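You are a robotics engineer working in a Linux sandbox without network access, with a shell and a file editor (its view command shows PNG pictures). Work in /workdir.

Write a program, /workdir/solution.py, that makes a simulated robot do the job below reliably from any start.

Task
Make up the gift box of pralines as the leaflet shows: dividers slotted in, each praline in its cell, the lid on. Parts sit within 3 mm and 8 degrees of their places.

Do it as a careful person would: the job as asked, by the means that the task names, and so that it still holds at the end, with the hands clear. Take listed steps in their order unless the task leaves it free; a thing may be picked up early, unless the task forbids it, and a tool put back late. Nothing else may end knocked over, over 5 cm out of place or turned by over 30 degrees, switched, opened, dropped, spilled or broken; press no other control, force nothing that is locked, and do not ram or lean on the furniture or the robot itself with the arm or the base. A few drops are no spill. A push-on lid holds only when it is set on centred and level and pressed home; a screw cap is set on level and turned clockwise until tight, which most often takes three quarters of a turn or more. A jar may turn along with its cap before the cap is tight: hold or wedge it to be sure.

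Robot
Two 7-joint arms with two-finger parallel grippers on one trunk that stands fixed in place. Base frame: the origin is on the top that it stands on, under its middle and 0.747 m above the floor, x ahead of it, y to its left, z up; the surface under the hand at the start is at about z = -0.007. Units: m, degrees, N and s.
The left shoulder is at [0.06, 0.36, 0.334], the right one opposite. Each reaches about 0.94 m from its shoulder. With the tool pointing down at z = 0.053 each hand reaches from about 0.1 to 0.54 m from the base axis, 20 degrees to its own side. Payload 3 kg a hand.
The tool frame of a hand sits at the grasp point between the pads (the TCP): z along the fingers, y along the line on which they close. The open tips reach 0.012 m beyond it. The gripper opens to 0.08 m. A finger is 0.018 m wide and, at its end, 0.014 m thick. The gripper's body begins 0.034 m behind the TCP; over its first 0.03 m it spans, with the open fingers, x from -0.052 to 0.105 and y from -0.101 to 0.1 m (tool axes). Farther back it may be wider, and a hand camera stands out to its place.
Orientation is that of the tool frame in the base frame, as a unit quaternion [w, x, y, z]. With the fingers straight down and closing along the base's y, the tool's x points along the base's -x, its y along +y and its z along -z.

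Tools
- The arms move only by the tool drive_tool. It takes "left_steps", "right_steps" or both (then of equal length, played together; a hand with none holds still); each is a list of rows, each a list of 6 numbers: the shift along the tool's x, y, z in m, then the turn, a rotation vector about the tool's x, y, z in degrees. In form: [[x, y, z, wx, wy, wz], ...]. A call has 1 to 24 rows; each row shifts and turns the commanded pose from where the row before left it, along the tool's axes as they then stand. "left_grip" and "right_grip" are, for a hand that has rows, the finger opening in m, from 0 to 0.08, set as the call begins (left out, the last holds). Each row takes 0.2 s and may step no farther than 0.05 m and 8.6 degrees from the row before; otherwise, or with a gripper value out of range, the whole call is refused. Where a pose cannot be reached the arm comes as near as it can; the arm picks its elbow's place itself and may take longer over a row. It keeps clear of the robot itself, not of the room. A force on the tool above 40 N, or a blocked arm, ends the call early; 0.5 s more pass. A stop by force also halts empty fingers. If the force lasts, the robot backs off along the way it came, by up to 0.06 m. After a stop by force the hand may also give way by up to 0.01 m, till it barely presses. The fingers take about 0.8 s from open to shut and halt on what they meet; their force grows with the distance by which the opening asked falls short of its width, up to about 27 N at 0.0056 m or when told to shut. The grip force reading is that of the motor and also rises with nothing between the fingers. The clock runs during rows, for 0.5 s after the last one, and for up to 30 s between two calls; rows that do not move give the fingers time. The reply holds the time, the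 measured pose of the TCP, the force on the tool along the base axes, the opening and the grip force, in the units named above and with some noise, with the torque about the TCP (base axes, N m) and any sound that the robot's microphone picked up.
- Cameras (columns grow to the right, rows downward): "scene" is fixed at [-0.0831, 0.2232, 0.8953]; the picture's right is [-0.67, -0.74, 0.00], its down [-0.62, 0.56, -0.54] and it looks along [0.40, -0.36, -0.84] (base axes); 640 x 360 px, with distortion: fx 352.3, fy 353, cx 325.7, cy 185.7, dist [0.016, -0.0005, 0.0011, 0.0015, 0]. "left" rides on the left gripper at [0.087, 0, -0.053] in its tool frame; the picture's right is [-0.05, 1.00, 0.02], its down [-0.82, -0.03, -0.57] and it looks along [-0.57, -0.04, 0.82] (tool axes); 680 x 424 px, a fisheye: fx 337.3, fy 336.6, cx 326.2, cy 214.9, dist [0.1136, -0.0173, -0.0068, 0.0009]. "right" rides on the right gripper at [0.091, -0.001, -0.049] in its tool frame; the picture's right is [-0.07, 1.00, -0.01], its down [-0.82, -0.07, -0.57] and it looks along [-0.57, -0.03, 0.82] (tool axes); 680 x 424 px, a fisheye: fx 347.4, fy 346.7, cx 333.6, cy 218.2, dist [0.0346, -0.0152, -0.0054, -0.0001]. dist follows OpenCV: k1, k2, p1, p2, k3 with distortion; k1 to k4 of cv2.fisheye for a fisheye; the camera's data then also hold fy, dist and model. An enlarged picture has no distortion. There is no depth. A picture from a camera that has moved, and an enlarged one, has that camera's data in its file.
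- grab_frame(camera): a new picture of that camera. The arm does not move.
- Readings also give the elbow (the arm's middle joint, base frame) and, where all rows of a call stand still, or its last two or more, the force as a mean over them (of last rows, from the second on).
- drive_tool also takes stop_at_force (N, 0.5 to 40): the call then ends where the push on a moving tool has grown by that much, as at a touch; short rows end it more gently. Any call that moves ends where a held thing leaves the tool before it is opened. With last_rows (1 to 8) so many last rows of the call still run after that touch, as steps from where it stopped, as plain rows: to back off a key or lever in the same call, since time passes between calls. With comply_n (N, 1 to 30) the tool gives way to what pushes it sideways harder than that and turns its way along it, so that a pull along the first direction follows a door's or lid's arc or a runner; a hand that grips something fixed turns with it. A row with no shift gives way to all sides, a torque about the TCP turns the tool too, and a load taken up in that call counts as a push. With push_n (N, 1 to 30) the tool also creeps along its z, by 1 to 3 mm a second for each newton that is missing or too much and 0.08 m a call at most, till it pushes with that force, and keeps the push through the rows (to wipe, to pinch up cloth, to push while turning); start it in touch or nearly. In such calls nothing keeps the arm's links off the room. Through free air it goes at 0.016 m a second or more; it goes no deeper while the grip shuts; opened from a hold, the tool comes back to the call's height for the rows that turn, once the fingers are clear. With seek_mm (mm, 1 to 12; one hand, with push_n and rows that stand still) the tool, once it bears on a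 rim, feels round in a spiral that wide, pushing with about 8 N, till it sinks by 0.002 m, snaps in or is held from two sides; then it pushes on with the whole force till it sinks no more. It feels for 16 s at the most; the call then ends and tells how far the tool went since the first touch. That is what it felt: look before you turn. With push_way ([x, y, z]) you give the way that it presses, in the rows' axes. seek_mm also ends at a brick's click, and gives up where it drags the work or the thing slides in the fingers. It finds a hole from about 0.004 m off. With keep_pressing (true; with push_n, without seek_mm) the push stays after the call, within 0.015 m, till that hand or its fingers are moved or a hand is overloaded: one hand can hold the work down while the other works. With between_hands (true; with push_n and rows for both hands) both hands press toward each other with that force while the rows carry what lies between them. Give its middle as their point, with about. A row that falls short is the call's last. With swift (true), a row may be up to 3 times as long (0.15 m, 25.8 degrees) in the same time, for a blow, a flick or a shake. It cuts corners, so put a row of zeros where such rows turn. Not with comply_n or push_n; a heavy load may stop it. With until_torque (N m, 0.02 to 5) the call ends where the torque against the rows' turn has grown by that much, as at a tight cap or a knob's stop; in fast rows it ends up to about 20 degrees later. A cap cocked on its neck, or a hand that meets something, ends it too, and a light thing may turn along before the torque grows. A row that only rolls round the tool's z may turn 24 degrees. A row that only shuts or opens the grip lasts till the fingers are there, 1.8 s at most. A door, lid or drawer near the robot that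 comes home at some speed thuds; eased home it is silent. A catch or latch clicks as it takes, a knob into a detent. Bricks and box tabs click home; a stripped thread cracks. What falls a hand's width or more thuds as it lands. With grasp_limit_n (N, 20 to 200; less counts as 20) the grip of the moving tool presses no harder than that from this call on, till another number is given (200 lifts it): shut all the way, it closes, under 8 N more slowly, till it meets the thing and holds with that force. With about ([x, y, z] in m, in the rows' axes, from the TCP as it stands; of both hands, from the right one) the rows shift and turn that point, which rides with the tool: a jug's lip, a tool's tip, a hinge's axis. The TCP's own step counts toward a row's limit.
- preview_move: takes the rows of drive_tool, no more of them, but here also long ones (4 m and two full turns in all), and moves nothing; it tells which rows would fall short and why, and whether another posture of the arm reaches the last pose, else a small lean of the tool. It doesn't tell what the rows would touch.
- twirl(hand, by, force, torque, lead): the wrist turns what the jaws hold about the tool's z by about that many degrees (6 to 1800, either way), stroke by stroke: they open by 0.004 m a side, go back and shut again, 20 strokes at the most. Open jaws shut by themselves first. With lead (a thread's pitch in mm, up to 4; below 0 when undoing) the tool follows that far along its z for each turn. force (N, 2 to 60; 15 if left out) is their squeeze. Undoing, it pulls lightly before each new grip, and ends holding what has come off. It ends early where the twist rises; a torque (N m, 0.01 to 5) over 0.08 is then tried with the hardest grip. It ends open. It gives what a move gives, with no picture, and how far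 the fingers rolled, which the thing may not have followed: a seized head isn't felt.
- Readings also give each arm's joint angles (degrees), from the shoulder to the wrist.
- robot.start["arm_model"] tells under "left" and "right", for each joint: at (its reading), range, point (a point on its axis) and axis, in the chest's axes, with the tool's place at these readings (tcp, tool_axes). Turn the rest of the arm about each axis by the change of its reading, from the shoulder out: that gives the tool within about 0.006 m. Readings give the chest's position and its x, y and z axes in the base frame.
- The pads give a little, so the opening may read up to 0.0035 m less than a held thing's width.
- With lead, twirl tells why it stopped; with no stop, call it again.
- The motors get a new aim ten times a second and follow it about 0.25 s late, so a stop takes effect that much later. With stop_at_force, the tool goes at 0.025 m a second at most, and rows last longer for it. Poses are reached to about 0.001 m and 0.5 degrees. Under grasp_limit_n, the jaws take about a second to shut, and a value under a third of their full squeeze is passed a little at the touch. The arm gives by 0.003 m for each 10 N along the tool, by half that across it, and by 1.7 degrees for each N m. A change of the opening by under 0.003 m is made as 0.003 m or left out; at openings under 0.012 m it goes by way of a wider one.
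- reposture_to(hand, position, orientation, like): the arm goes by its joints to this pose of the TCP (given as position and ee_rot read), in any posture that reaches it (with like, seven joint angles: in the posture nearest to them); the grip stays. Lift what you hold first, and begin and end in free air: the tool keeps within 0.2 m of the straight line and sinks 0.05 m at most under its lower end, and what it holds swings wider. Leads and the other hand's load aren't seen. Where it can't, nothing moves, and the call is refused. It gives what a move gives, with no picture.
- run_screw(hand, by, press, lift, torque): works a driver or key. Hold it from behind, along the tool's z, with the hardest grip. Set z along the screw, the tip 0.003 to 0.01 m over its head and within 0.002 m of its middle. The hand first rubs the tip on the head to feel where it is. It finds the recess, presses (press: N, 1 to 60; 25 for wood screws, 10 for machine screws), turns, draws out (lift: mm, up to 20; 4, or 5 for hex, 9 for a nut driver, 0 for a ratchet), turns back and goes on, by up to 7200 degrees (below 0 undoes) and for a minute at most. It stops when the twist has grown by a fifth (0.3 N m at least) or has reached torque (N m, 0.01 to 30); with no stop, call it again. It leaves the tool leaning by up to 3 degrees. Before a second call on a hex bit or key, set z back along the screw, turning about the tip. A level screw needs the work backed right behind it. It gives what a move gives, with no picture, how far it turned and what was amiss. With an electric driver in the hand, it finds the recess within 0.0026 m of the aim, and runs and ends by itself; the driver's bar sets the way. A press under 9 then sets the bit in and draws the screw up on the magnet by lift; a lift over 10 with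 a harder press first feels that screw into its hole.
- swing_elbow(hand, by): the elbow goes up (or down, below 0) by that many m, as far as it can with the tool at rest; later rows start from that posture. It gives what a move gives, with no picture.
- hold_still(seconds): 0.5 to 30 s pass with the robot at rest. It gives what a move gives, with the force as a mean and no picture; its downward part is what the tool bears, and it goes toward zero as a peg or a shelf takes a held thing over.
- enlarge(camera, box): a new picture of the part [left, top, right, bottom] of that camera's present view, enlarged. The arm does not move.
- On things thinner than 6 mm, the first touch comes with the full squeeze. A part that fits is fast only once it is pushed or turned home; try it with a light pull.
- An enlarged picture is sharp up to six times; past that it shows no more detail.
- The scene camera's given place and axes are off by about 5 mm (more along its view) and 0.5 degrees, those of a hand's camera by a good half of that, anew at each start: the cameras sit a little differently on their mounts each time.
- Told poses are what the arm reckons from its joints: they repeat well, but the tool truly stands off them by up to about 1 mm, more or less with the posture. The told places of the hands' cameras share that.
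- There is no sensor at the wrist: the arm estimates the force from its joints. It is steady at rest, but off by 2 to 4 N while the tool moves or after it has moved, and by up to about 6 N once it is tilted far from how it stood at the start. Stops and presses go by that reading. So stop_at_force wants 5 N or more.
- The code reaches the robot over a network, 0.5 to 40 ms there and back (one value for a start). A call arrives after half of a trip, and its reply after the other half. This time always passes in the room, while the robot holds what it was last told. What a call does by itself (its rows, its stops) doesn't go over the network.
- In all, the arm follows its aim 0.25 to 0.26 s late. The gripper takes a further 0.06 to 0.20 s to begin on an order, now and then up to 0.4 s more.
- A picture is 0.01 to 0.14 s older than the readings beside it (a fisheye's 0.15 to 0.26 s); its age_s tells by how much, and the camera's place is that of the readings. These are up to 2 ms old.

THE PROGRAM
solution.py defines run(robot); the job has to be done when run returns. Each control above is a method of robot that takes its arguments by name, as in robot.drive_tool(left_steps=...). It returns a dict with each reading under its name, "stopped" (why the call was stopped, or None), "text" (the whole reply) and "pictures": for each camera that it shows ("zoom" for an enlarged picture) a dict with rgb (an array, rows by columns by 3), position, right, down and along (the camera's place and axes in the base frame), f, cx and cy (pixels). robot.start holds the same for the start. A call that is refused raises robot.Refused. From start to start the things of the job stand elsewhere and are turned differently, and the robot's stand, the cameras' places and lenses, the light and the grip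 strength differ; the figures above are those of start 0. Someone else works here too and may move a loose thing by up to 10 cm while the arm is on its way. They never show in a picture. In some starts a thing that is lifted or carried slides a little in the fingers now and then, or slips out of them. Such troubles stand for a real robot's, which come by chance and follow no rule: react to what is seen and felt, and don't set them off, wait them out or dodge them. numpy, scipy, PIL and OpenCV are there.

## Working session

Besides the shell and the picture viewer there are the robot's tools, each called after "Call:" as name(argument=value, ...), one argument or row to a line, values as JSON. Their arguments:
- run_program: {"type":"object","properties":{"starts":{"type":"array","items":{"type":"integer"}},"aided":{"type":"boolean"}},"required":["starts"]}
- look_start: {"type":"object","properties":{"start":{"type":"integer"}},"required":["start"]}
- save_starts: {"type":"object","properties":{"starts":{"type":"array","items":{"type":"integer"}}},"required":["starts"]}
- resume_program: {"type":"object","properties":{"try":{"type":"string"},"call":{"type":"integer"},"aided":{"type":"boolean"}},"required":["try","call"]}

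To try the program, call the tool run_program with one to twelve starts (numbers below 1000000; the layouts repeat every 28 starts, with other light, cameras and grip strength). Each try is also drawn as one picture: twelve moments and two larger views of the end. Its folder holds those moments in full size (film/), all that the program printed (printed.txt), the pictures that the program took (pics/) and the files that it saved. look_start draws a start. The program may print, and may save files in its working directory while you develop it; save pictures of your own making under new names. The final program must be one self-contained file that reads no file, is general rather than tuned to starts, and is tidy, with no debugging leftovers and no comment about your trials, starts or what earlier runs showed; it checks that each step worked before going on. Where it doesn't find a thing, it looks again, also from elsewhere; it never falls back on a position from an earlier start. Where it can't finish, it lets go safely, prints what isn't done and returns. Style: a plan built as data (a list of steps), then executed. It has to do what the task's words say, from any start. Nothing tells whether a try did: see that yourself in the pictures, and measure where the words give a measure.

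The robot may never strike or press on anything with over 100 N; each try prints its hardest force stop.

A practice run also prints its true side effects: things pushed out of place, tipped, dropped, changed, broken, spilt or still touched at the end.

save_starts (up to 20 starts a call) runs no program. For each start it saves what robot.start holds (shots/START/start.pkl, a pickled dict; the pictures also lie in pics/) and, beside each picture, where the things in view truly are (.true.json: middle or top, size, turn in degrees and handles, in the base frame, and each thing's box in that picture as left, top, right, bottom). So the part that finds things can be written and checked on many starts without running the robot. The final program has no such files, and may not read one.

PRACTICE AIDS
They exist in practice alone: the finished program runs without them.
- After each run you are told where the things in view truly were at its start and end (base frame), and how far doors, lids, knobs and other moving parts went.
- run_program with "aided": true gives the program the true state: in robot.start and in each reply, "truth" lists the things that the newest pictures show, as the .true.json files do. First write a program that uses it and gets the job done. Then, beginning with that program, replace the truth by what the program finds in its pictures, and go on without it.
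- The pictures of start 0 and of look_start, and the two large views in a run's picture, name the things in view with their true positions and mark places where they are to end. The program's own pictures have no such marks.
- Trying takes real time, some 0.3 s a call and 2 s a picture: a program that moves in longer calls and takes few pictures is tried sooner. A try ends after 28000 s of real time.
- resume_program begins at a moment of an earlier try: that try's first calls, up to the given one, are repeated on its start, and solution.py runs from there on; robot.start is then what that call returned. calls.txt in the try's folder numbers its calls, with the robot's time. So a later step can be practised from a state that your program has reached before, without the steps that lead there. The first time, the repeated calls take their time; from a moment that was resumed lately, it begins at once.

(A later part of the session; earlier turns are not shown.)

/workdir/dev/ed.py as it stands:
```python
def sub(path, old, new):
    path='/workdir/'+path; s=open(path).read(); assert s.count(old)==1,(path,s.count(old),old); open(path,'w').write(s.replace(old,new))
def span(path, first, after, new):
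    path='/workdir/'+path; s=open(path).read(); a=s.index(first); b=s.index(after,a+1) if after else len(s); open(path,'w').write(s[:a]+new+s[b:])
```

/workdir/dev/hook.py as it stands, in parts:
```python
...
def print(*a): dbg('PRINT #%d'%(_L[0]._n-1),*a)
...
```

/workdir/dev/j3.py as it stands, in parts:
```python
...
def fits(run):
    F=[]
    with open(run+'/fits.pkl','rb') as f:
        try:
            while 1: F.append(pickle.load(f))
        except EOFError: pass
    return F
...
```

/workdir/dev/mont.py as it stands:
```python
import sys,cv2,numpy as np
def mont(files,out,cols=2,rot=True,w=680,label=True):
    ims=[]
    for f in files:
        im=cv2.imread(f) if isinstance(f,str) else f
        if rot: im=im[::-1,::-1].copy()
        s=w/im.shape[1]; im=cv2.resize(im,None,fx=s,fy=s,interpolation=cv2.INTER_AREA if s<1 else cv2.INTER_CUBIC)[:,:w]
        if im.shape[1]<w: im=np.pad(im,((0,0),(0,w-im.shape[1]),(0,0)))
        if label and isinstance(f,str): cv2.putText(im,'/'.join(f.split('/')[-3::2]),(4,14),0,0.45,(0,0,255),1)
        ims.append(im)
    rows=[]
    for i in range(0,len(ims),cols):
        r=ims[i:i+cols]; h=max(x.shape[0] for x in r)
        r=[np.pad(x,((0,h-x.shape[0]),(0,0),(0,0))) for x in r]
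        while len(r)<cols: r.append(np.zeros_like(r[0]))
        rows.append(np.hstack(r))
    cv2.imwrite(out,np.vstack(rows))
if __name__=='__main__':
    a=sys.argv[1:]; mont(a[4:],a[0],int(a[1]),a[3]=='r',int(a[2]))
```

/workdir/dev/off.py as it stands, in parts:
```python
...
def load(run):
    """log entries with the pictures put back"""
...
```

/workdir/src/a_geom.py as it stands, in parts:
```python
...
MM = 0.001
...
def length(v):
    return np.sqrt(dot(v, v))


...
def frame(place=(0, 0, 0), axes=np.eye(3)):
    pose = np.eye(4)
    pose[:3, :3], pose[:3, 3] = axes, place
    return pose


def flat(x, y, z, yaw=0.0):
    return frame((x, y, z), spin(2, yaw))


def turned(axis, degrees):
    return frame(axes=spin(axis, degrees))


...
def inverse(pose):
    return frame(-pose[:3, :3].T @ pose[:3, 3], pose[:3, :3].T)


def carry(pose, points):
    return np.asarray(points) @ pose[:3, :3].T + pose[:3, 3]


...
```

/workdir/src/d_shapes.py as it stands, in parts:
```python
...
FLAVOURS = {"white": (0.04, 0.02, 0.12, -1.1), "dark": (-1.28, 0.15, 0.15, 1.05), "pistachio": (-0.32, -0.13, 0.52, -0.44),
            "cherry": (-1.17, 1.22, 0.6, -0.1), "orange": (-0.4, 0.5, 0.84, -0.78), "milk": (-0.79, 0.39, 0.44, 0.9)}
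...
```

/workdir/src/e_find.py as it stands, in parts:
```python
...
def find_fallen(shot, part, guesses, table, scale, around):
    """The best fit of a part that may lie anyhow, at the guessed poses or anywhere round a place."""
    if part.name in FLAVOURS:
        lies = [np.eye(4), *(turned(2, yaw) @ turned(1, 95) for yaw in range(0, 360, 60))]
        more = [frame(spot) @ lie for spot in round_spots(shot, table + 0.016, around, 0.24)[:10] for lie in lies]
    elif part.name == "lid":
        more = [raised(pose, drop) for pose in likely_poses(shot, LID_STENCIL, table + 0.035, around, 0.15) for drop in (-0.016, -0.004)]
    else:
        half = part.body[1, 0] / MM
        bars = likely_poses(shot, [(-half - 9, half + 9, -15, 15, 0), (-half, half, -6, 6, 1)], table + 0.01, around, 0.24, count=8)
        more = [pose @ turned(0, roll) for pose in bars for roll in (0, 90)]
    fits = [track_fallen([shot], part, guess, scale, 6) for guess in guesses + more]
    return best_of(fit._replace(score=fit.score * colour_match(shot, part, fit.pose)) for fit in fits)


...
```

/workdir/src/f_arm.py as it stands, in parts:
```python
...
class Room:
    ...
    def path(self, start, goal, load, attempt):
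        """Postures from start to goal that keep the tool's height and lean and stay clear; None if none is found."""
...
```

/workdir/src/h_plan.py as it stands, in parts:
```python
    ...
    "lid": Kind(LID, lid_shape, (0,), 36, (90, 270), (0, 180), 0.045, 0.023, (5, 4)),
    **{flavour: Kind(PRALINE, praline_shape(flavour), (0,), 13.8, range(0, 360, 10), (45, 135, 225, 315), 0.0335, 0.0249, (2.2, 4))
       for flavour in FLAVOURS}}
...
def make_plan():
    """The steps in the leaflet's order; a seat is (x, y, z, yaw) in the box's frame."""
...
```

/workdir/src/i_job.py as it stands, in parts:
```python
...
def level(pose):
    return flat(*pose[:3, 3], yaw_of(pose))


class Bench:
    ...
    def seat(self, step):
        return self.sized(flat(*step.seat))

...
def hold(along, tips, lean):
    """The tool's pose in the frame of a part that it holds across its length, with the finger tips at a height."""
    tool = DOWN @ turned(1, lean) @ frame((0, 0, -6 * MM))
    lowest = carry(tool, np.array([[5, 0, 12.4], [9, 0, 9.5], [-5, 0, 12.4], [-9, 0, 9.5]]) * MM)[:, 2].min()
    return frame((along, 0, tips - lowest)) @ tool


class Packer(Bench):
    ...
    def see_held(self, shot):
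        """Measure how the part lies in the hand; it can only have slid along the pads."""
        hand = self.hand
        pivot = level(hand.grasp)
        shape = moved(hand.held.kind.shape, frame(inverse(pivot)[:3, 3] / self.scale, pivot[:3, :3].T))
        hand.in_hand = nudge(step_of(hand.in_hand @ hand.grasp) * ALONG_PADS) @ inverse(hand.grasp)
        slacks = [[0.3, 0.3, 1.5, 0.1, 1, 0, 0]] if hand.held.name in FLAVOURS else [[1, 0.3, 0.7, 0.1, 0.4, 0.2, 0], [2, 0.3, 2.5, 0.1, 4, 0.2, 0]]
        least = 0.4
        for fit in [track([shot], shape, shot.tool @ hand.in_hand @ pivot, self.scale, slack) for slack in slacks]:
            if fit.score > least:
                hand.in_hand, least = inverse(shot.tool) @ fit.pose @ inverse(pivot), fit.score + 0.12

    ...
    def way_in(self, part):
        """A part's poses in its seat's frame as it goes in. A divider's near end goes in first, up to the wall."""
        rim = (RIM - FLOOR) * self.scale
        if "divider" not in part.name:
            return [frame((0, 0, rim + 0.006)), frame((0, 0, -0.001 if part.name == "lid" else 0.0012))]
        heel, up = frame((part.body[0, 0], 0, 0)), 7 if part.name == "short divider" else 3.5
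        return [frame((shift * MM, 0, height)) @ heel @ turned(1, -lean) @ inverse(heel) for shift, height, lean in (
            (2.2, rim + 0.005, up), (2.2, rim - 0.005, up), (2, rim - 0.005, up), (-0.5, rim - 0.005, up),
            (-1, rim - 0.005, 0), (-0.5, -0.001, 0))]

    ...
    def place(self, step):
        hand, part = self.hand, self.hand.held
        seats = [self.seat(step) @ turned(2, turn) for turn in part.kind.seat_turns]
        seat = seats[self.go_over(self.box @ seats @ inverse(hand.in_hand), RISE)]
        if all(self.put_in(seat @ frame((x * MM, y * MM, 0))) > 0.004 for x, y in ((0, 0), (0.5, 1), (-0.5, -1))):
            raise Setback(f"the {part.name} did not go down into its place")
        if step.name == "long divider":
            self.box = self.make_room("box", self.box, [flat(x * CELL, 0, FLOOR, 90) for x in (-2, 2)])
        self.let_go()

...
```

```bash
cd /workdir; cat dev/j2.py; python - <<'E' | head -c 1500
import sys; sys.path.insert(0,'dev')
from lib import *
L,P=load('runs/037_start41')
for n,name,kw,r in L:
    if n>600 and r.get('truth'):
        print(r['truth'][:2]); break
E
python dev/j2.py 037 | head -c 5000
```

```text
"""j2.py run: for each praline check: what the program measured, and the truth then and at the end (box frame)"""
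from lib import *
for run in sorted(glob.glob('runs/'+sys.argv[1]+'*')):
    L,P=load(run); F=[]
    with open(run+'/fits.pkl','rb') as f:
        try:
            while 1: F.append(pickle.load(f))
        except EOFError: pass
    print(run); box=None
    for n,who,pose,scale,slack,fit,cam,tool,op,marks in F:
        if who=='see_box': box=fit[0]
        if who!='check': continue
        tr=L[n][3].get('truth') or []
        c=[t for t in tr if 'praline' in t['name'] and 'box' not in t['name'] and 'tray' not in t['name'] and length(np.array(t['centre'][:2])-pose[:2,3])<.012]
        b=[t for t in tr if t['name'].endswith('praline box')]
        if not c or not b: continue
        c=c[0]; b=b[0]
        off=(inverse(pose)@fit[0])[:3,3]*1e3
        print(n,c['name'][:4],'meas',off.round(1),'sc %.2f'%fit[2],'| true-fit praline',((np.array(c['centre'])-carry(fit[0],(0,0,.0129*scale)))*1e3).round(1),'box',((np.array(b['centre'])-carry(box,(0,0,.0086*scale)))*1e3).round(1),'%.1f'%((b['yaw']-yaw_of(box)+90)%180-90))
[{'name': 'long praline box', 'centre': [0.244, 0.144, 0.007], 'size': [0.254, 0.099, 0.017], 'yaw': -48.0, 'tilt': 0, 'foot_top_z': [-0.001, 0.015]}, {'name': 'long gold divider', 'centre': [0.245, 0.143, 0.009], 'size': [0.239, 0.003, 0.013], 'yaw': 132.0, 'tilt': 0, 'foot_top_z': [0.002, 0.015]}]
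runs/037_start31
runs/037_start32
254 whit meas [-1.   0.4 -0. ] sc 0.81 | true-fit praline [ 0.  -0.5 -0.5] box [ 0.9  0.7 -1.1] -0.6
289 whit meas [-1.3  0.3  0.2] sc 0.82 | true-fit praline [-0.6  0.3  0.5] box [-1.4 -0.6 -0.1] 0.4
323 dark meas [-1.3 -1.  -0.1] sc 0.69 | true-fit praline [ 0.1 -0.2  0. ] box [-0.6  0.3 -1.3] 0.4
354 dark meas [0.1 0.1 0. ] sc 0.69 | true-fit praline [-0.  -0.3  0.9] box [-1.1 -0.3  0.1] 0.3
400 pist meas [ 0.5 -0.4 -0.1] sc 0.78 | true-fit praline [-0.9 -0.4 -0.4] box [-1.5  0.2 -1. ] 0.5
424 cher meas [ 1.9  1.6 -0.1] sc 0.59 | true-fit praline [-0.8 -0.3  0.2] box [-0.6 -1.1 -0.7] 0.4
449 cher meas [-1.8 -1.4 -0.2] sc 0.62 | true-fit praline [0.4 0.6 0.1] box [ 0.2  0.1 -0.9] 0.4
479 cher meas [ 0.9 -1.4 -0.1] sc 0.63 | true-fit praline [0.1 0.6 0.6] box [ 0.1  0.8 -0.4] 0.5
526 oran meas [ 0.4  0.6 -0. ] sc 0.85 | true-fit praline [-0.4 -0.6  0.5] box [ 0.6 -1.2 -0. ] 0.4
575 milk meas [ 0.  -0.2  0. ] sc 0.75 | true-fit praline [ 0.3 -0.   0.6] box [-0.5 -0.5 -0.2] 0.4
runs/037_start33
279 whit meas [ 0.5 -1.  -0. ] sc 0.88 | true-fit praline [-0.8 -0.4 -0.1] box [-0.4  0.2 -0. ] 0.5
303 whit meas [-0.6 -1.2 -0. ] sc 0.92 | true-fit praline [-1.  -0.4 -0.2] box [-1.   0.2 -0. ] 0.6
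324 dark meas [-0.3 -0.9 -0.1] sc 0.74 | true-fit praline [-1.1 -0.2  0.1] box [-0.4  0.3  0.1] 0.6
348 dark meas [-1.5  0.5 -0.1] sc 0.74 | true-fit praline [-0.2  0.2 -0.2] box [-0.   0.1 -0.4] 0.5
455 pist meas [ 0.5  1.6 -0. ] sc 0.89 | true-fit praline [ 1.1 -0.1  0.4] box [ 0.7 -0.4  0.7] -0.6
runs/037_start38
259 whit meas [-0.7 -0.3  0. ] sc 0.81 | true-fit praline [-1.9  0.7 -0.2] box [-2.3  0.  -1.1] 0.1
288 whit meas [ 0.8 -0.3 -0. ] sc 0.89 | true-fit praline [-0.5 -0.6 -0.8] box [-0.6 -1.4 -1.1] -0.0
316 dark meas [1.2 0.6 0. ] sc 0.74 | true-fit praline [-0.7  0.8 -0.2] box [-0.1  0.  -0.6] 0.0
342 dark meas [ 0.5  1.1 -0.1] sc 0.76 | true-fit praline [ 0.8  0.  -0.2] box [ 1.4 -0.  -1. ] -0.1
392 pist meas [0.2 0.1 0.1] sc 0.81 | true-fit praline [-0.3  0.4 -0.1] box [-1.2 -0.3 -0.3] -0.1
418 cher meas [ 1.3  1.6 -0. ] sc 0.58 | true-fit praline [ 1.3 -0.  -1.4] box [ 1.3  0.1 -1.6] -0.1
493 cher meas [ 2.1  0.6 -0.1] sc 0.62 | true-fit praline [ 0.5 -1.3 -0.3] box [-0.5 -0.8 -0.8] 0.0
539 oran meas [0.4 0.2 0. ] sc 0.87 | true-fit praline [-0.2 -0.3  0.2] box [-0.8 -1.  -0.5] -0.1
563 milk meas [ 0.2 -0.1  0.1] sc 0.83 | true-fit praline [ 1.5 -0.3 -0.4] box [ 1.1  0.4 -1. ] -0.2
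runs/037_start41
363 whit meas [ 0.3 -0.  -0. ] sc 0.90 | true-fit praline [ 0.7 -0.3 -0.1] box [ 1.1  0.  -0.6] -0.2
394 whit meas [ 0.8  1.4 -0. ] sc 0.73 | true-fit praline [ 0.1  0.4 -0.1] box [-0.1 -0.1 -0.5] -0.1
425 dark meas [ 1.3  0.1 -0. ] sc 0.69 | true-fit praline [ 0.2  0.2 -0.5] box [ 0.7 -0.  -1. ] -0.2
459 dark meas [-0.3 -0.8 -0. ] sc 0.74 | true-fit praline [-0.1  1.6  0.8] box [0.3 0.  0.5] -0.2
482 pist meas [ 0.9 -1.7 -0. ] sc 0.88 | true-fit praline [-0.7 -0.2 -0.2] box [-0.4  0.2 -0.7] -0.1
535 cher meas [ 1.1 -0.1 -0.1] sc 0.71 | true-fit praline [-0.2 -0.7  1.5] box [-0.3  0.6  0.9] -0.2
567 cher meas [-0.9 -1.5 -0.2] sc 0.67 | true-fit praline [-0.5 -0.5  1.2] box [-1.4  0.3  0.8] 0.3
614 oran meas [ 1.2  0.5 -0. ] sc 0.77 | true-fit praline [ 0.6  0.3 -0.4] box [ 0.4  0.3 -0.9] 0.3
670 milk meas [ 0.3  0.9 -0. ] sc 0.77 | true-fit praline [-0.6  0.3 -0.3] box [-0.3  0.5 -0.8] -0.3
runs/037_start46
370 whit meas [ 0.7 -0.1  0. ] sc 0.77 | true-fit praline [-0.5 -1.3 -0.4] box [-0.8  0.2 -0.2] -0.1
395 whit meas [ 1.  -1.3 -0. ] sc 0.73 | true-fit praline [-0.7 -0.9  0.1] box [-1.6 -0.9  0.6] -0.1
418 dark meas [ 1.2 -0.7 -0.1] sc 0.68 | true-fit praline [-0.4 -0.2  0.3] box [-1.1  0.9  0.1] -0.0
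452 dark meas [ 1.1 -0.6 -0.1] sc 0.74 | true-fit praline [ 0.1 -0.7  0.6] box [-1.1 -0.1  0. ] 0.5
484 pist meas [ 1.3 -1.4  0. ] sc 0.80 | true-fit praline [-1.1 -0.4  0.2] box [-1.1 -0.   0.3] -0.2
534 cher meas [ 1.3  1.  -0.1] sc 0.58 | true-fit praline [ 0.3 -1.1 -0.1] box [-0.4 -1.1  0.1] 0.5
559 cher meas [-2.  -3.1 -0. ] sc 0.42 | true-fit praline [ 0.6  1.3 -0.6] box [-0.6  0.2 -0.6] 0.6
585 cher meas [ 1.1  1.3 -0.2] sc 0.58 | true-fit praline [-0.9 -1.1  0.1] box [-0.6 -1.2 -0.1] -0.3
626 oran meas [ 1.2 -1.3  0. ] sc 0.75 | true-fit praline [-1.  -0.4  0.6] box [-1.3 -0.9  0.1] -0.3
685 milk meas [ 0.3 -0.7 -0.1] sc 0.70 | true-fit praline [-0.6 -0.  -0.3] box [-2.5  0.3 -0.5] 0.3
```

```bash
cd /workdir; cat > dev/j4.py <<'E'
"""j4.py run: changes of the true places of the box and of the pralines in it"""
from lib import *
for run in sorted(glob.glob('runs/'+sys.argv[1]+'*')):
    L,P=load(run); last={}; s=None; plan=make_plan(); print(run)
    for n,name,kw,r in L:
        tr=r.get('truth') or []
        b=[t for t in tr if t['name'].endswith('praline box')]
        if not b: continue
        box=b[0]; s=max(box['size'])/.2612
        B=flat(*box['centre'][:2],box['centre'][2]-box['size'][2]/2,box['yaw'])
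        v=(round(box['centre'][0]*1e3),round(box['centre'][1]*1e3),box['yaw'])
        if last.setdefault('box',[(n,v)])[-1][1]!=v: last['box'].append((n,v))
        for t in tr:
            p=carry(inverse(B),t['centre'])
            for k,st in enumerate(plan):
                if st.name in FLAVOURS and st.name in t['name'] and length(p[:2]-np.array(st.seat[:2])*s)<.012 and p[2]<.019:
                    v=(round(t['centre'][0]*1e3),round(t['centre'][1]*1e3))
                    key='%s%d'%(st.name[:2],k)
                    if key not in last or last[key][-1][1]!=v: last.setdefault(key,[]).append((n,v,((p[:2]-np.array(st.seat[:2])*s)*1e3).round(1).tolist()))
    for k,v in last.items(): print(k,' '.join(str(x).replace(' ','') for x in (v if k!='box' else v[-6:])))
E
python dev/j4.py 037_start4 | head -c 4000
```

```text
runs/037_start41
box (322,(247,144,-48.0)) (323,(247,143,-48.0)) (506,(247,145,-48.0)) (533,(245,146,-48.0)) (565,(244,144,-48.0)) (640,(242,144,-49.0))
wh7 (360,(193,173),[-0.1,-0.6]) (506,(193,176),[-0.8,0.1]) (533,(192,176),[0.6,0.1]) (565,(192,175),[0.5,1.5]) (640,(190,175),[0.8,0.5]) (696,(190,176),[0.1,1.2])
wh6 (391,(299,113),[-1.3,-0.9]) (506,(299,115),[-1.3,-0.9]) (533,(297,115),[-0.5,-1.5]) (565,(297,114),[-0.6,-0.1]) (640,(295,113),[-0.2,0.2])
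da9 (422,(167,202),[-0.1,-0.5]) (423,(166,203),[-1.5,-0.6]) (506,(166,206),[-2.3,0.1]) (533,(165,206),[-0.9,0.1]) (565,(165,205),[-0.9,1.6]) (640,(163,205),[-0.6,-0.2])
da8 (456,(327,85),[-0.6,1.2]) (457,(327,86),[-1.4,1.9]) (506,(327,88),[-1.4,1.9]) (533,(326,89),[-0.7,2.6]) (565,(325,87),[-0.7,2.6]) (640,(323,86),[-0.3,3.6])
pi11 (479,(246,117),[-0.8,1.3]) (506,(246,120),[-1.5,2.0]) (533,(245,120),[-0.1,2.1]) (565,(244,119),[-0.9,2.7]) (640,(242,119),[-0.6,3.0]) (695,(243,119),[0.1,3.8]) (696,(242,119),[-0.6,3.0])
ch13 (532,(217,147),[-2.1,-1.5]) (565,(216,146),[-0.8,-0.0]) (640,(214,146),[-0.4,-0.4])
ch12 (564,(274,144),[1.4,0.8]) (565,(274,142),[2.1,1.5]) (640,(272,142),[1.7,1.9])
or14 (611,(193,230),[-0.8,0.2]) (640,(192,230),[-0.5,-0.8])
mi16 (667,(218,200),[0.3,-0.8]) (668,(217,200),[-0.3,-1.6])
runs/037_start46
box (252,(179,-106,-2.0)) (253,(179,-105,-2.0)) (279,(179,-107,-1.0)) (306,(179,-108,-1.0)) (331,(179,-110,-1.0)) (573,(180,-111,-1.0))
wh6 (367,(242,-91),[1.1,-0.4]) (368,(242,-92),[1.1,-1.4]) (573,(243,-92),[1.1,-0.4])
wh7 (393,(119,-131),[1.9,-1.5]) (573,(120,-131),[1.9,-0.5])
da8 (416,(284,-93),[2.1,-1.7]) (573,(284,-94),[1.1,-1.7]) (574,(285,-94),[2.1,-1.7])
da9 (450,(78,-129),[2.0,-0.2]) (573,(78,-130),[1.0,-0.3])
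pi10 (482,(160,-91),[1.2,-1.9]) (573,(161,-91),[1.2,-0.9]) (574,(161,-92),[1.2,-1.9]) (740,(161,-91),[1.2,-0.9])
ch12 (532,(202,-89),[2.1,0.9]) (574,(203,-89),[2.1,1.9])
ch13 (557,(157,-132),[-1.1,-1.9]) (573,(156,-131),[-3.1,0.1]) (582,(160,-130),[0.9,1.2])
or14 (623,(79,-90),[1.3,-1.3])
mi16 (682,(120,-90),[1.2,-0.6]) (683,(121,-90),[2.2,-0.6])
pi11 (748,(198,-133),[-2.1,-1.2])
```

```bash
cd /workdir; grep -nE '^(FLOOR|RIM|CELL|TRAY_FLOOR|PRALINE|SWEET|LONG|SHORT|FLANGE|BOARD|RACK|LID|BOW|BOX_SIDES)|, RIM|RIM,' src/d_shapes.py | cut -c1-220; cat > dev/j5.py <<'E'
from lib import *
L,P=load(sys.argv[1]); a,b=int(sys.argv[2]),int(sys.argv[3])
for n,name,kw,r in L[a:b]:
    if not isinstance(r,dict): continue
    side='left' if 'left_steps' in kw or kw.get('hand')=='left' or kw.get('camera')=='left' else 'right'
    bx=[t for t in (r.get('truth') or []) if t['name'].endswith('praline box')]
    print(n,name[:5],side[0],len(kw.get(side+'_steps',[])),kw.get(side+'_grip',''),r.get(side+'_position'),r.get(side+'_force'),r.get(side+'_opening'),str(r.get('stopped'))[:30],[(t['centre'],t['yaw']) for t in bx])
E
python dev/j5.py runs/037_start41 524 534 | cut -c1-200; python dev/j5.py runs/037_start41 557 567| cut -c1-200
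```

```text
12:RIM, FLOOR, CELL = 17.2 * MM, 3.6 * MM, 40 * MM
13:FLANGE, WALL = block(130.6, 50.7, 0, 3.5), block(126.5, 46.6, 3.5, 16.7)
14:BOX_SIDES = both_ways(np.array([[[120, -46, 3], [126, 46, 16.5]], [[-126, 40, 3], [126, 46, 16.5]]]) * MM)
16:LONG, SHORT = block(123.15, 1.5, 0, 13.3), block(43.25, 1.5, 0, 13.3)
17:BOARD = block(118.5, 66, 0, 7.4)
18:RACK_SEATS = [flat(0, 54.6 * MM, 7.4 * MM)] + [flat(k * 38.1 * MM, -18.2 * MM, 7.4 * MM, 90) for k in range(-2, 3)]
19:RACK_STENCIL = [(-135, 135, -82, 82, 0), (-118, 118, -66, 66, 0.4)]
20:LID = block(130.5, 50.4, 0, 32.4)
22:LID_STENCIL = [(-150, 150, -70, 70, 1), (-132, 132, -52, 52, 0), (-11, 11, -52, 52, 1.2)]
23:TRAY_FLOOR = 4 * MM
24:PRALINE = block(13, 13, 0, 25.7)
93:SWEET = rings((12.43, 10.3), (12.43, 20.2), (11.2, 22.4), (7.9, 24.3), (3.2, 25.5))
524 repos l 0  [0.1406, -0.1206, 0.0775] [1.0, 0.4, -1.1] 0.0228 None [([0.247, 0.145, 0.007], -48.0)]
525 repos l 0  [0.172, -0.0081, 0.0809] [1.2, 0.4, -0.3] 0.0228 None [([0.247, 0.145, 0.007], -48.0)]
526 repos l 0  [0.197, 0.0831, 0.0863] [1.6, -1.3, 0.2] 0.0228 None [([0.247, 0.145, 0.007], -48.0)]
527 repos l 0  [0.2142, 0.1382, 0.0907] [1.5, 0.7, -1.0] 0.0228 None [([0.247, 0.145, 0.007], -48.0)]
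528 drive l 3  [0.2195, 0.1447, 0.0746] [0.2, 1.8, -1.6] 0.0228 None [([0.247, 0.145, 0.007], -48.0)]
529 grab_ l 0  None None None None [([0.247, 0.145, 0.007], -48.0)]
530 drive l 4  [0.2196, 0.145, 0.0469] [2.5, 1.1, 1.2] 0.0228 None [([0.247, 0.145, 0.007], -48.0)]
531 grab_ l 0  None None None None [([0.247, 0.145, 0.007], -48.0)]
532 drive l 12  [0.2175, 0.1463, 0.0296] [2.9, 0.5, 1.3] 0.0228 stopped in row 12 (left hand): [([0.247, 0.145, 0.007], -48.0)]
533 drive l 1 0.0328 [0.2175, 0.1462, 0.0297] [3.1, 0.2, 0.8] 0.0328 None [([0.245, 0.146, 0.007], -48.0)]
557 repos l 0  [0.2626, 0.0271, 0.0856] [0.3, -0.6, 3.1] 0.0226 None [([0.245, 0.146, 0.007], -48.0)]
558 repos l 0  [0.2716, 0.1104, 0.0898] [1.9, 1.2, -0.7] 0.0226 None [([0.245, 0.146, 0.007], -48.0)]
559 repos l 0  [0.2732, 0.1355, 0.0885] [-0.1, 0.0, 1.7] 0.0226 None [([0.245, 0.146, 0.007], -48.0)]
560 drive l 3  [0.2751, 0.1444, 0.0728] [-0.7, -0.1, 1.6] 0.0226 None [([0.245, 0.146, 0.007], -48.0)]
561 grab_ l 0  None None None None [([0.245, 0.146, 0.007], -48.0)]
562 drive l 4  [0.2755, 0.1435, 0.0471] [0.2, 1.2, 0.1] 0.0226 None [([0.245, 0.146, 0.007], -48.0)]
563 grab_ l 0  None None None None [([0.245, 0.146, 0.007], -48.0)]
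564 drive l 12  [0.275, 0.1442, 0.0291] [-0.4, 0.0, 0.6] 0.0226 None [([0.245, 0.146, 0.007], -48.0)]
565 drive l 1 0.0326 [0.275, 0.1442, 0.0291] [-0.4, 0.2, 0.7] 0.0326 None [([0.244, 0.144, 0.007], -48.0)]
566 drive l 6  [0.2743, 0.145, 0.0736] [0.2, 0.0, 1.3] 0.0326 None [([0.244, 0.144, 0.007], -48.0)]
```

```bash
cd /workdir; sed -n '88,124p' src/d_shapes.py; cat > dev/j6.py <<'E'
"""j6.py runs: errors of the praline fits in the tool's level frame (true - fit), by flavour"""
from lib import *
import collections
S=collections.defaultdict(list)
for run in sorted(sum((glob.glob('runs/'+a+'*') for a in sys.argv[1:]),[])):
    L,P=load(run); F=[]
    with open(run+'/fits.pkl','rb') as f:
        try:
            while 1: F.append(pickle.load(f))
        except EOFError: pass
    for n,who,pose,scale,slack,fit,cam,tool,op,marks in F:
        if who not in('see_held','see_part','check','see_box'): continue
        tr=L[n][3].get('truth') or []
        p=fit[0]
        if who=='see_box':
            c=[t for t in tr if t['name'].endswith('praline box')]
            if c and .018<op<.026: S['see_box','held'].append((np.array(c[0]['centre'])-carry(p,(0,0,.0086*scale)))@level(tool)[:3,:3]*1e3)
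            continue
        c=[t for t in tr if 'praline' in t['name'] and 'box' not in t['name'] and 'tray' not in t['name'] and length(np.array(t['centre'])-p[:3,3])<.02]
        if not c or op<.018 or op>.037: continue
        c=c[0]
        e=(np.array(c['centre'])-carry(p,(0,0,.0129*scale if who!='see_held' else 0)))@level(tool)[:3,:3]*1e3
        S[who,c['name'][:4]].append(e)
        if who=='see_held': S['held-prior',c['name'][:4]].append((np.array(c['centre'])-carry(tool,(0,0,.006)))@level(tool)[:3,:3]*1e3)
        if who=='check': S['off',c['name'][:4]].append((p[:3,3]-pose[:3,3])@level(tool)[:3,:3]*1e3)
for k in sorted(S): v=np.array(S[k]); print(*k,len(v),v.mean(0).round(1),v.std(0).round(1))
E
python dev/j6.py 037 | head -c 3000
```

```text
# A flavour's tones against the white of the fingers, then its topping's brightness against the rest.
FLAVOURS = {"white": (0.04, 0.02, 0.12, -1.1), "dark": (-1.28, 0.15, 0.15, 1.05), "pistachio": (-0.32, -0.13, 0.52, -0.44),
            "cherry": (-1.17, 1.22, 0.6, -0.1), "orange": (-0.4, 0.5, 0.84, -0.78), "milk": (-0.79, 0.39, 0.44, 0.9)}
SWEET = rings((12.43, 10.3), (12.43, 20.2), (11.2, 22.4), (7.9, 24.3), (3.2, 25.5))
TOPPING = rings((2.75, 24.6), (3.6, 25.8), (2.75, 27), (0.6, 27.6))


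def praline_shape(flavour=None):
    """The dark cup, the sweet and its topping; a light sweet also shows at the foot of the cup."""
    light, topping = (0, ANY) if flavour is None else (FLAVOURS[flavour][0] > -1, np.sign(FLAVOURS[flavour][3]) * BRIGHT)
    cup = rings((12.4, 2.65 if light else 0.8), (13.7, 10.4))

    def shape(eye):
        pieces = [unhidden(eye, outline(eye, cup, -BRIGHT), [block(9, 9, 11, 24)]), outline(eye, SWEET, RED if flavour == "cherry" else ANY)]
        return np.vstack(pieces + [outline(eye, TOPPING, topping)[::2]] * (flavour != "cherry"))
    return shape


def leaflet_shape(eye):
    drawings = [(-145, 180, -11), (-48, 180, -11), (48, 177, -11), (145, 178, -11), (-48, 54, -11), (48, 65, -11), (145, 60, 0)]
    return np.vstack([edges(carry(LEAFLET_FACE @ flat(0, 143.5 * MM, 0), rectangle(200, 143.5, 0) * MM), BRIGHT - YELLOW, True, 15 * MM),
                      *(edges(carry(LEAFLET_FACE @ flat(x * MM, y * MM, 0, yaw), rectangle(42, 17, 0) * MM), -BRIGHT, True, 12 * MM)
                        for x, y, yaw in drawings)])


def pads_shape(opening):
    lines = [([[8.85, 9.6, -5.67], [8.85, 9.6, 9.54], [8.85, 1, 9.54]], -BRIGHT),
             ([[8.85, 13.1, 9.54], [8.85, 10.1, 9.54]], BRIGHT),
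             ([[8.85, 1, -5.67], [8.85, 7.5, -5.67]], ANY),
             ([[-8.85, 1, -5.67], [-8.85, 7.5, -5.67]], ANY),
             ([[-8.85, 8.74, -5.67], [8.85, 8.74, -5.67]], -BRIGHT)]
    pad = np.vstack([edges(np.array(line) * MM + [0, opening / 2, 0], tone, pitch=0.7 * MM) for line, tone in lines])
    return lambda eye: np.vstack([pad, pad * [1, -1, 1, -1, 1, -1, 1, 1, 1]])


check cher 10 [-0.6 -0.2  0.1] [0.6 0.6 0.8]
check dark 10 [ 0.3 -0.3  0.2] [0.6 0.3 0.4]
check milk 4 [-0.2 -0.3 -0.1] [0.8 0.2 0.4]
check oran 4 [-0.5 -0.2  0.2] [0.1 0.6 0.4]
check pist 5 [-0.4 -0.3 -0. ] [0.3 0.7 0.3]
check whit 10 [-0.2 -0.4 -0.2] [0.8 0.6 0.3]
held-prior cher 31 [ 0.6 -0.1 -7.5] [0.9 0.4 1. ]
held-prior dark 30 [ 0.4 -0.  -7.7] [1.  0.4 1.4]
held-prior milk 12 [-0.3 -0.1 -8. ] [1.1 0.3 1.4]
held-prior oran 12 [-0.1 -0.2 -8. ] [0.7 0.4 0.8]
held-prior pist 30 [-0.3 -0.4 -7.7] [0.5 0.5 0.9]
held-prior whit 32 [ 0.  -0.  -8.2] [0.7 0.5 0.9]
off cher 10 [ 1.7  0.2 -0.1] [1.1 0.7 0.1]
off dark 10 [ 1.   0.  -0.1] [0.5 0.5 0. ]
off milk 4 [ 0.5 -0.   0. ] [0.3 0.3 0.1]
off oran 4 [ 0.9 -0.   0. ] [0.6 0.4 0. ]
off pist 5 [ 1.1  0.  -0. ] [0.8 0.4 0.1]
off whit 10 [ 0.7  0.2 -0. ] [0.8 0.5 0.1]
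see_box held 182 [-0.6 -0.5 -0.2] [0.6 0.6 0.7]
see_held cher 31 [  0.6  -0.2 -13.1] [1.6 0.4 0.7]
see_held dark 30 [  1.1  -0.1 -13.5] [1.8 0.5 0.8]
see_held milk 12 [  0.2  -0.2 -13.8] [2.4 0.3 0.7]
see_held oran 12 [  0.3  -0.3 -13.5] [2.1 0.5 0.6]
see_held pist 30 [  0.1  -0.5 -13.7] [1.4 0.5 0.7]
see_held whit 32 [  0.6  -0.1 -13.9] [2.1 0.5 0.6]
see_part cher 22 [ 0.3 -0.3  0.5] [0.9 0.5 0.6]
see_part dark 20 [ 0.3 -0.3 -0.1] [0.7 0.5 0.6]
see_part milk 8 [-0.6 -0.6 -0.4] [0.7 0.3 0.4]
see_part oran 8 [-0.5 -0.3 -0.3] [0.5 0.4 0.4]
see_part pist 12 [-0.5 -0.4 -0.1] [0.6 0.5 0.2]
see_part whit 20 [-0.4 -0.3 -0.4] [0.5 0.4 0.3]
```

```bash
cd /workdir; cat > dev/j7.py <<'E'
"""j7.py runs: chain of errors of the praline's placing in the tool's level frame"""
from lib import *
import collections
S=collections.defaultdict(list)
def tp(r,side):
    w,x,y,z=r[side+'_ee_rot']; return frame(r[side+'_position'],Rotation.from_quat([x,y,z,w]).as_matrix())
for run in sorted(sum((glob.glob('runs/'+a+'*') for a in sys.argv[1:]),[])):
    L,P=load(run); F=[]
    with open(run+'/fits.pkl','rb') as f:
        try:
            while 1: F.append(pickle.load(f))
        except EOFError: pass
    for i,(n,who,pose,scale,slack,fit,cam,tool,op,marks) in enumerate(F):
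        if who!='check' or slack[2]!=.3: continue
        side=L[n][2]['camera']; R=level(tool)[:3,:3]*1e3
        assert F[i-1][1]=='see_box' and F[i-2][1]=='see_box' and F[i-3][1]=='see_held'
        seat=inverse(F[i-1][5][0])@pose; aim=F[i-2][5][0]@seat; aim0=F[i-4][5][0]@seat
        rel=tp(L[n-2][3],side); h=F[i-3]; inh=inverse(h[7])@h[5][0]
        pc=(rel@inh)[:3,3]+.006*rel[:3,2]
        def tru(k):
            c=[t for t in L[k][3].get('truth') or [] if 'praline' in t['name'] and 'box' not in t['name'] and 'tray' not in t['name'] and length(np.array(t['centre'][:2])-pose[:2,3])<.012]
            return c[0] if c else None
        S['1 held fit at release - aimed seat'].append((pc-aim[:3,3])@R)
        S['1b held fit - prior'].append((pc-carry(rel,(0,0,.006)))@R)
        S['2 aimed seat(low) - check seat'].append((aim-pose)[:3,3]@R)
        S['2b seat(high) - check seat'].append((aim0-pose)[:3,3]@R)
        S['3 check fit - held fit'].append((fit[0][:3,3]-pc)@R)
        a,b=tru(n-3),tru(n)
        if a and b:
            S['4 true before - held fit'].append((a['centre']-pc)@R); S['4 '+a['name'][:4]].append((a['centre']-pc)@R); S['5 true after - before'].append((np.array(b['centre'])-a['centre'])@R)
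        for k,nm,se in((F[i-2][0],'6 true seat - aimed(low)',aim),(F[i-4][0],'6b true seat - high',aim0),(n,'7 true seat - check seat',pose)):
            bx=[t for t in L[k][3].get('truth') or [] if t['name'].endswith('praline box')]
            if bx:
                B=flat(*bx[0]['centre'],bx[0]['yaw']); s=max(bx[0]['size'])/.2612
                S[nm].append(min(((carry(B@turned(2,t),seat[:3,3]*s/scale)-se[:3,3])@R for t in(0,180)),key=length))
for k in sorted(S): v=np.array(S[k])[:,:2]; print(k,len(v),v.mean(0).round(2),v.std(0).round(2))
E
python dev/j7.py 037 | head -c 3000
```

```text
1 held fit at release - aimed seat 55 [ 0.04 -0.06] [0.4  0.37]
1b held fit - prior 55 [-0.3   0.11] [0.36 0.07]
2 aimed seat(low) - check seat 55 [-0.03  0.2 ] [0.47 0.98]
2b seat(high) - check seat 55 [0.02 0.21] [0.35 1.09]
3 check fit - held fit 55 [ 1.05 -0.07] [0.68 0.97]
4 cher 10 [ 1.17 -0.16] [0.58 0.34]
4 dark 10 [ 0.76 -0.05] [0.66 0.57]
4 milk 4 [-0.28 -0.38] [0.96 0.29]
4 oran 4 [ 0.36 -0.27] [0.46 0.62]
4 pist 5 [ 0.47 -0.59] [0.68 0.64]
4 true before - held fit 43 [ 0.59 -0.23] [0.76 0.51]
4 whit 10 [ 0.35 -0.25] [0.52 0.44]
5 true after - before 43 [ 0.25 -0.05] [0.44 0.96]
6 true seat - aimed(low) 55 [-0.66 -0.34] [0.72 0.62]
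6b true seat - high 55 [-0.71 -0.34] [0.6  0.58]
7 true seat - check seat 55 [-0.72 -0.36] [0.6  0.62]
```

```bash
cd /workdir; cat > dev/j8.py <<'E'
from lib import *
def tp(r,side):
    w,x,y,z=r[side+'_ee_rot']; return frame(r[side+'_position'],Rotation.from_quat([x,y,z,w]).as_matrix())
for run in sorted(sum((glob.glob('runs/'+a+'*') for a in sys.argv[1:]),[])):
    L,P=load(run); F=[]; out=[]
    with open(run+'/fits.pkl','rb') as f:
        try:
            while 1: F.append(pickle.load(f))
        except EOFError: pass
    for i,(n,who,pose,scale,slack,fit,cam,tool,op,marks) in enumerate(F):
        if who!='check' or slack[2]!=.3: continue
        side=L[n][2]['camera']; R=level(tool)[:3,:3]*1e3
        seat=inverse(F[i-1][5][0])@pose; aim=F[i-2][5][0]@seat
        rel=tp(L[n-2][3],side)
        low=carry(inverse(aim)@rel,np.array([[5,0,12.4],[9,0,9.5],[-5,0,12.4],[-9,0,9.5]])*MM)[:,2].min()*1e3-13.6*scale
        out.append('%.0f/%.1f/%.1f%s'%(np.degrees(np.arcsin(rel[2,0])),low,((pose-aim)[:3,3]@R)[1],'S' if L[n-3][3]['stopped'] else ''))
    print(run,' '.join(out))
E
python dev/j8.py 037 | head -c 3000
```

```text
runs/037_start31 
runs/037_start32 24/3.0/-0.3 -24/1.6/-4.1 1/1.0/-0.1 -9/1.1/-0.5 13/2.3/0.1 -10/0.7/-0.3 13/2.3/-0.6 0/1.4/-0.1 -10/1.6/-0.4 1/1.9/0.0 1/1.2/-0.4 22/1.3/0.1 -19/1.6/0.1
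runs/037_start33 2/0.6/0.0 13/1.9/0.4 -0/0.8/0.4 13/1.2/-0.3 14/5.4/-2.3
runs/037_start38 -9/0.5/0.1 2/1.1/-0.3 23/2.6/0.4 1/0.3/-0.1 23/0.9/-0.0 -18/1.5/3.7 25/3.6/-0.1 2/1.1/-0.1 0/1.1/-0.6 -10/1.5/-0.3 0/0.7/0.4 22/1.2/0.3
runs/037_start41 13/2.3/0.3 33/2.0/0.0 33/2.8/-0.0 -17/1.9/0.1 13/1.4/-0.2 33/1.5/-2.2 -25/1.9/-0.2S -16/1.4/-2.2 1/0.9/-0.1 33/2.1/-0.3 -18/1.7/-2.2 33/2.4/0.4
runs/037_start46 2/1.4/-0.4 14/1.8/-0.2 0/1.4/-0.2 0/1.4/0.0 1/1.5/-0.4 23/1.2/-0.1 -9/0.6/0.5 25/3.2/-0.0 -9/1.7/-0.1 -9/1.2/-0.2 2/-0.1/-0.1 0/0.8/1.1 12/1.7/0.2
```

```bash
cd /workdir; cd dev; python - <<'E'
from ed import *
sub('src/i_job.py','''    lowest = carry(tool, np.array([[5, 0, 12.4], [9, 0, 9.5], [-5, 0, 12.4], [-9, 0, 9.5]]) * MM)[:, 2].min()''','''    lowest = carry(tool, np.array([[7.5, 0, 12.4], [-7.5, 0, 12.4]]) * MM)[:, 2].min()''')
sub('src/h_plan.py','(0,), 13.8,','(0,), 14,')
sub('src/i_job.py','''        if "divider" not in part.name:
            return [frame((0, 0, rim + 0.006)), frame((0, 0, -0.001 if part.name == "lid" else 0.0012))]
''','''        if part.name == "lid":
            return [frame((0, 0, height)) for height in (rim + 0.006, -0.001)]
        if part.name in FLAVOURS:
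            return [frame((0.001, 0, height)) for height in (rim + 0.006, 0.0018)]
''')
sub('src/i_job.py','[[0.3, 0.3, 1.5, 0.1, 1, 0, 0]]','[[0.1, 0.3, 1.5, 0.1, 1, 0, 0]]')
sub('src/i_job.py','> 0.004 for x, y in ((0, 0)','> (0.006 if step.name in FLAVOURS else 0.004) for x, y in ((0, 0)')
E
cd ..; grep -nE 'check|put_in|!!|see_held' runs/037_start33/dbg.txt | awk -F'#' '{split($2,a," "); if ((a[1]>55 && a[1]<112) || (a[1]>225 && a[1]<262)) print}' | cut -c1-140; python - <<'E' | head -c 2000
import sys; sys.path.insert(0,'dev')
from lib import *
L,P=load('runs/037_start33'); last=None
for n,name,kw,r in L:
    for t in r.get('truth') or []:
        if 'divider' in t['name'] and length(np.array(t['centre'][:2])-[.31,-.12])<.012 and 'short' in t['name'] or 'long gold' in t['name'] and 60<n<110:
            v=(t['name'][:5],t['centre'],t['yaw'],t['tilt'])
            if v!=last: print(n,*v); last=v
E
```

```text
108:   #60 see_held [  1.8  -0.   -1.4 180.   -0.1  -0.2] score 0.54 share 0.27
109:   #60 see_held [  1.6   0.1  -1.8 180.    0.1   2.6] score 0.55 share 0.26
111:#64 put_in  cpu 16
112:   #65 see_held [  1.8  -0.2  -1.6 180.   -0.5   0.4] score 0.64 share 0.27
113:   #65 see_held [  1.   -0.1  -2.2 179.8  -0.1   7.4] score 0.75 share 0.26
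115:   #67 see_held [  1.8  -0.1  -1.7 180.   -0.2   0.8] score 0.62 share 0.27
116:   #67 see_held [  1.2   0.1  -2.1 179.9   0.1   5.9] score 0.66 share 0.26
119:#71 check long divider cpu 16
121:   #75 check [-3.8  0.8 -0.2 -0.1 -0.3 -0.4] score 0.74 share 0.70
122:!! #75 check: the long divider does not sit in its place
135:   #103 see_held [  0.    0.   -0.3 180.   -0.2   0.7] score 0.58 share 0.27
136:   #103 see_held [ -0.6   0.2  -0.6 179.9   0.1   5.8] score 0.66 share 0.25
138:#105 put_in  cpu 22
139:   #106 see_held [ -0.   -0.   -0.3 180.   -0.1   1.1] score 0.58 share 0.26
140:   #106 see_held [ -0.6   0.2  -0.6 179.9   0.1   5.4] score 0.64 share 0.26
142:   #108 see_held [ -0.   -0.   -0.3 180.   -0.1   1.4] score 0.59 share 0.26
143:   #108 see_held [ -0.4   0.2  -0.5 179.9   0.1   4.5] score 0.62 share 0.26
230:#229 check short divider cpu 33
232:   #232 check [-1.5 -0.6  0.1 -0.   0.1  0.2] score 0.79 share 0.82
239:   #244 see_held [ -1.2  -0.1   0.  176.7  -0.   34.3] score 0.67 share 0.58
240:   #244 see_held [ -1.2   0.1   2.  175.7   0.1  39. ] score 0.76 share 0.58
242:#246 put_in  cpu 36
243:   #247 see_held [  -0.7   -0.2    0.5 -176.7    0.2  -34.3] score 0.65 share 0.58
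244:   #247 see_held [ -0.9  -0.1   2.5 176.   -0.1  37.8] score 0.69 share 0.59
246:   #249 see_held [ -4.3  -0.2  -0.5 176.6  -0.1  34.7] score 0.62 share 0.54
247:   #249 see_held [ -3.5   0.    1.2 174.7  -0.   43.4] score 0.75 share 0.55
249:#254 check short divider cpu 36
251:   #257 check [ 1.2 -2.3  0.5  0.1  0.4  1.2] score 0.64 share 0.84
61 long  [0.252, 0.089, 0.055] -22.0 1
62 long  [0.276, -0.023, 0.055] 14.0 0
63 long  [0.3, -0.106, 0.055] 43.0 0
64 long  [0.309, -0.118, 0.05] 43.0 0
66 long  [0.307, -0.118, 0.031] 43.0 3
68 long  [0.309, -0.117, 0.005] 42.0 0
101 long  [0.309, -0.117, 0.005] 43.0 0
102 long  [0.309, -0.117, 0.05] 43.0 0
104 long  [0.301, -0.105, 0.053] 42.0 0
105 long  [0.311, -0.118, 0.048] 43.0 0
107 long  [0.307, -0.117, 0.03] 43.0 3
109 long  [0.309, -0.116, 0.005] 43.0 0
245 short [0.303, -0.114, 0.05] -137.0 1
246 short [0.308, -0.117, 0.05] -137.0 1
248 short [0.306, -0.115, 0.03] -137.0 6
250 short [0.31, -0.12, 0.024] -137.0 0
251 short [0.309, -0.118, 0.012] -138.0 9
374 short [0.309, -0.119, 0.012] -137.0 10
375 short [0.309, -0.118, 0.012] -137.0 9
377 short [0.31, -0.118, 0.012] -138.0 9
379 short [0.309, -0.119, 0.012] -137.0 9
382 short [0.31, -0.119, 0.012] -138.0 9
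384 short [0.309, -0.119, 0.012] -137.0 10
386 short [0.31, -0.119, 0.012] -137.0 9
392 short [0.309, -0.119, 0.012] -137.0 10
393 short [0.31, -0.119, 0.012] -138.0 9
395 short [0.31, -0.119, 0.012] -137.0 9
398 short [0.31, -0.119, 0.012] -138.0 9
402 short [0.31, -0.119, 0.012] -137.0 9
403 short [0.31, -0.119, 0.012] -137.0 10
404 short [0.31, -0.119, 0.012] -138.0 9
447 short [0.31, -0.12, 0.012] -136.0 13
448 short [0.311, -0.119, 0.012] -138.0 9
452 short [0.31, -0.12, 0.012] -137.0 10
453 short [0.314, -0.121, 0.012] -138.0 11
454 short [0.313, -0.122, 0.012] -137.0 9
456 short [0.314, -0.122, 0.012] -137.0 9
486 short [0.314, -0.122, 0.012] -138.0 9
487 short [0.313, -0.122, 0.012] -138.0 9
493 short [0.313, -0.123, 0.012] -138.0 9
648 short [0.312, -0.123, 0.012] -138.0 9
653 short [0.312, -0.122, 0.012] -138.0 9
656 short [0.312, -0.123, 0.012] -138.0 9
658 short [0.312, -0.122, 0.012] -138.0 9
697 short [0.312, -0.122, 0.012] -139.0 9
698 short [0.312, -0.122, 0.012] -138.0 9
702 short [0.312, -0.121, 0.012] -139.0 9
709 short [0.312, -0.122, 0.012] -138.0 9
715 short [0.312, -0.121, 0.01
```

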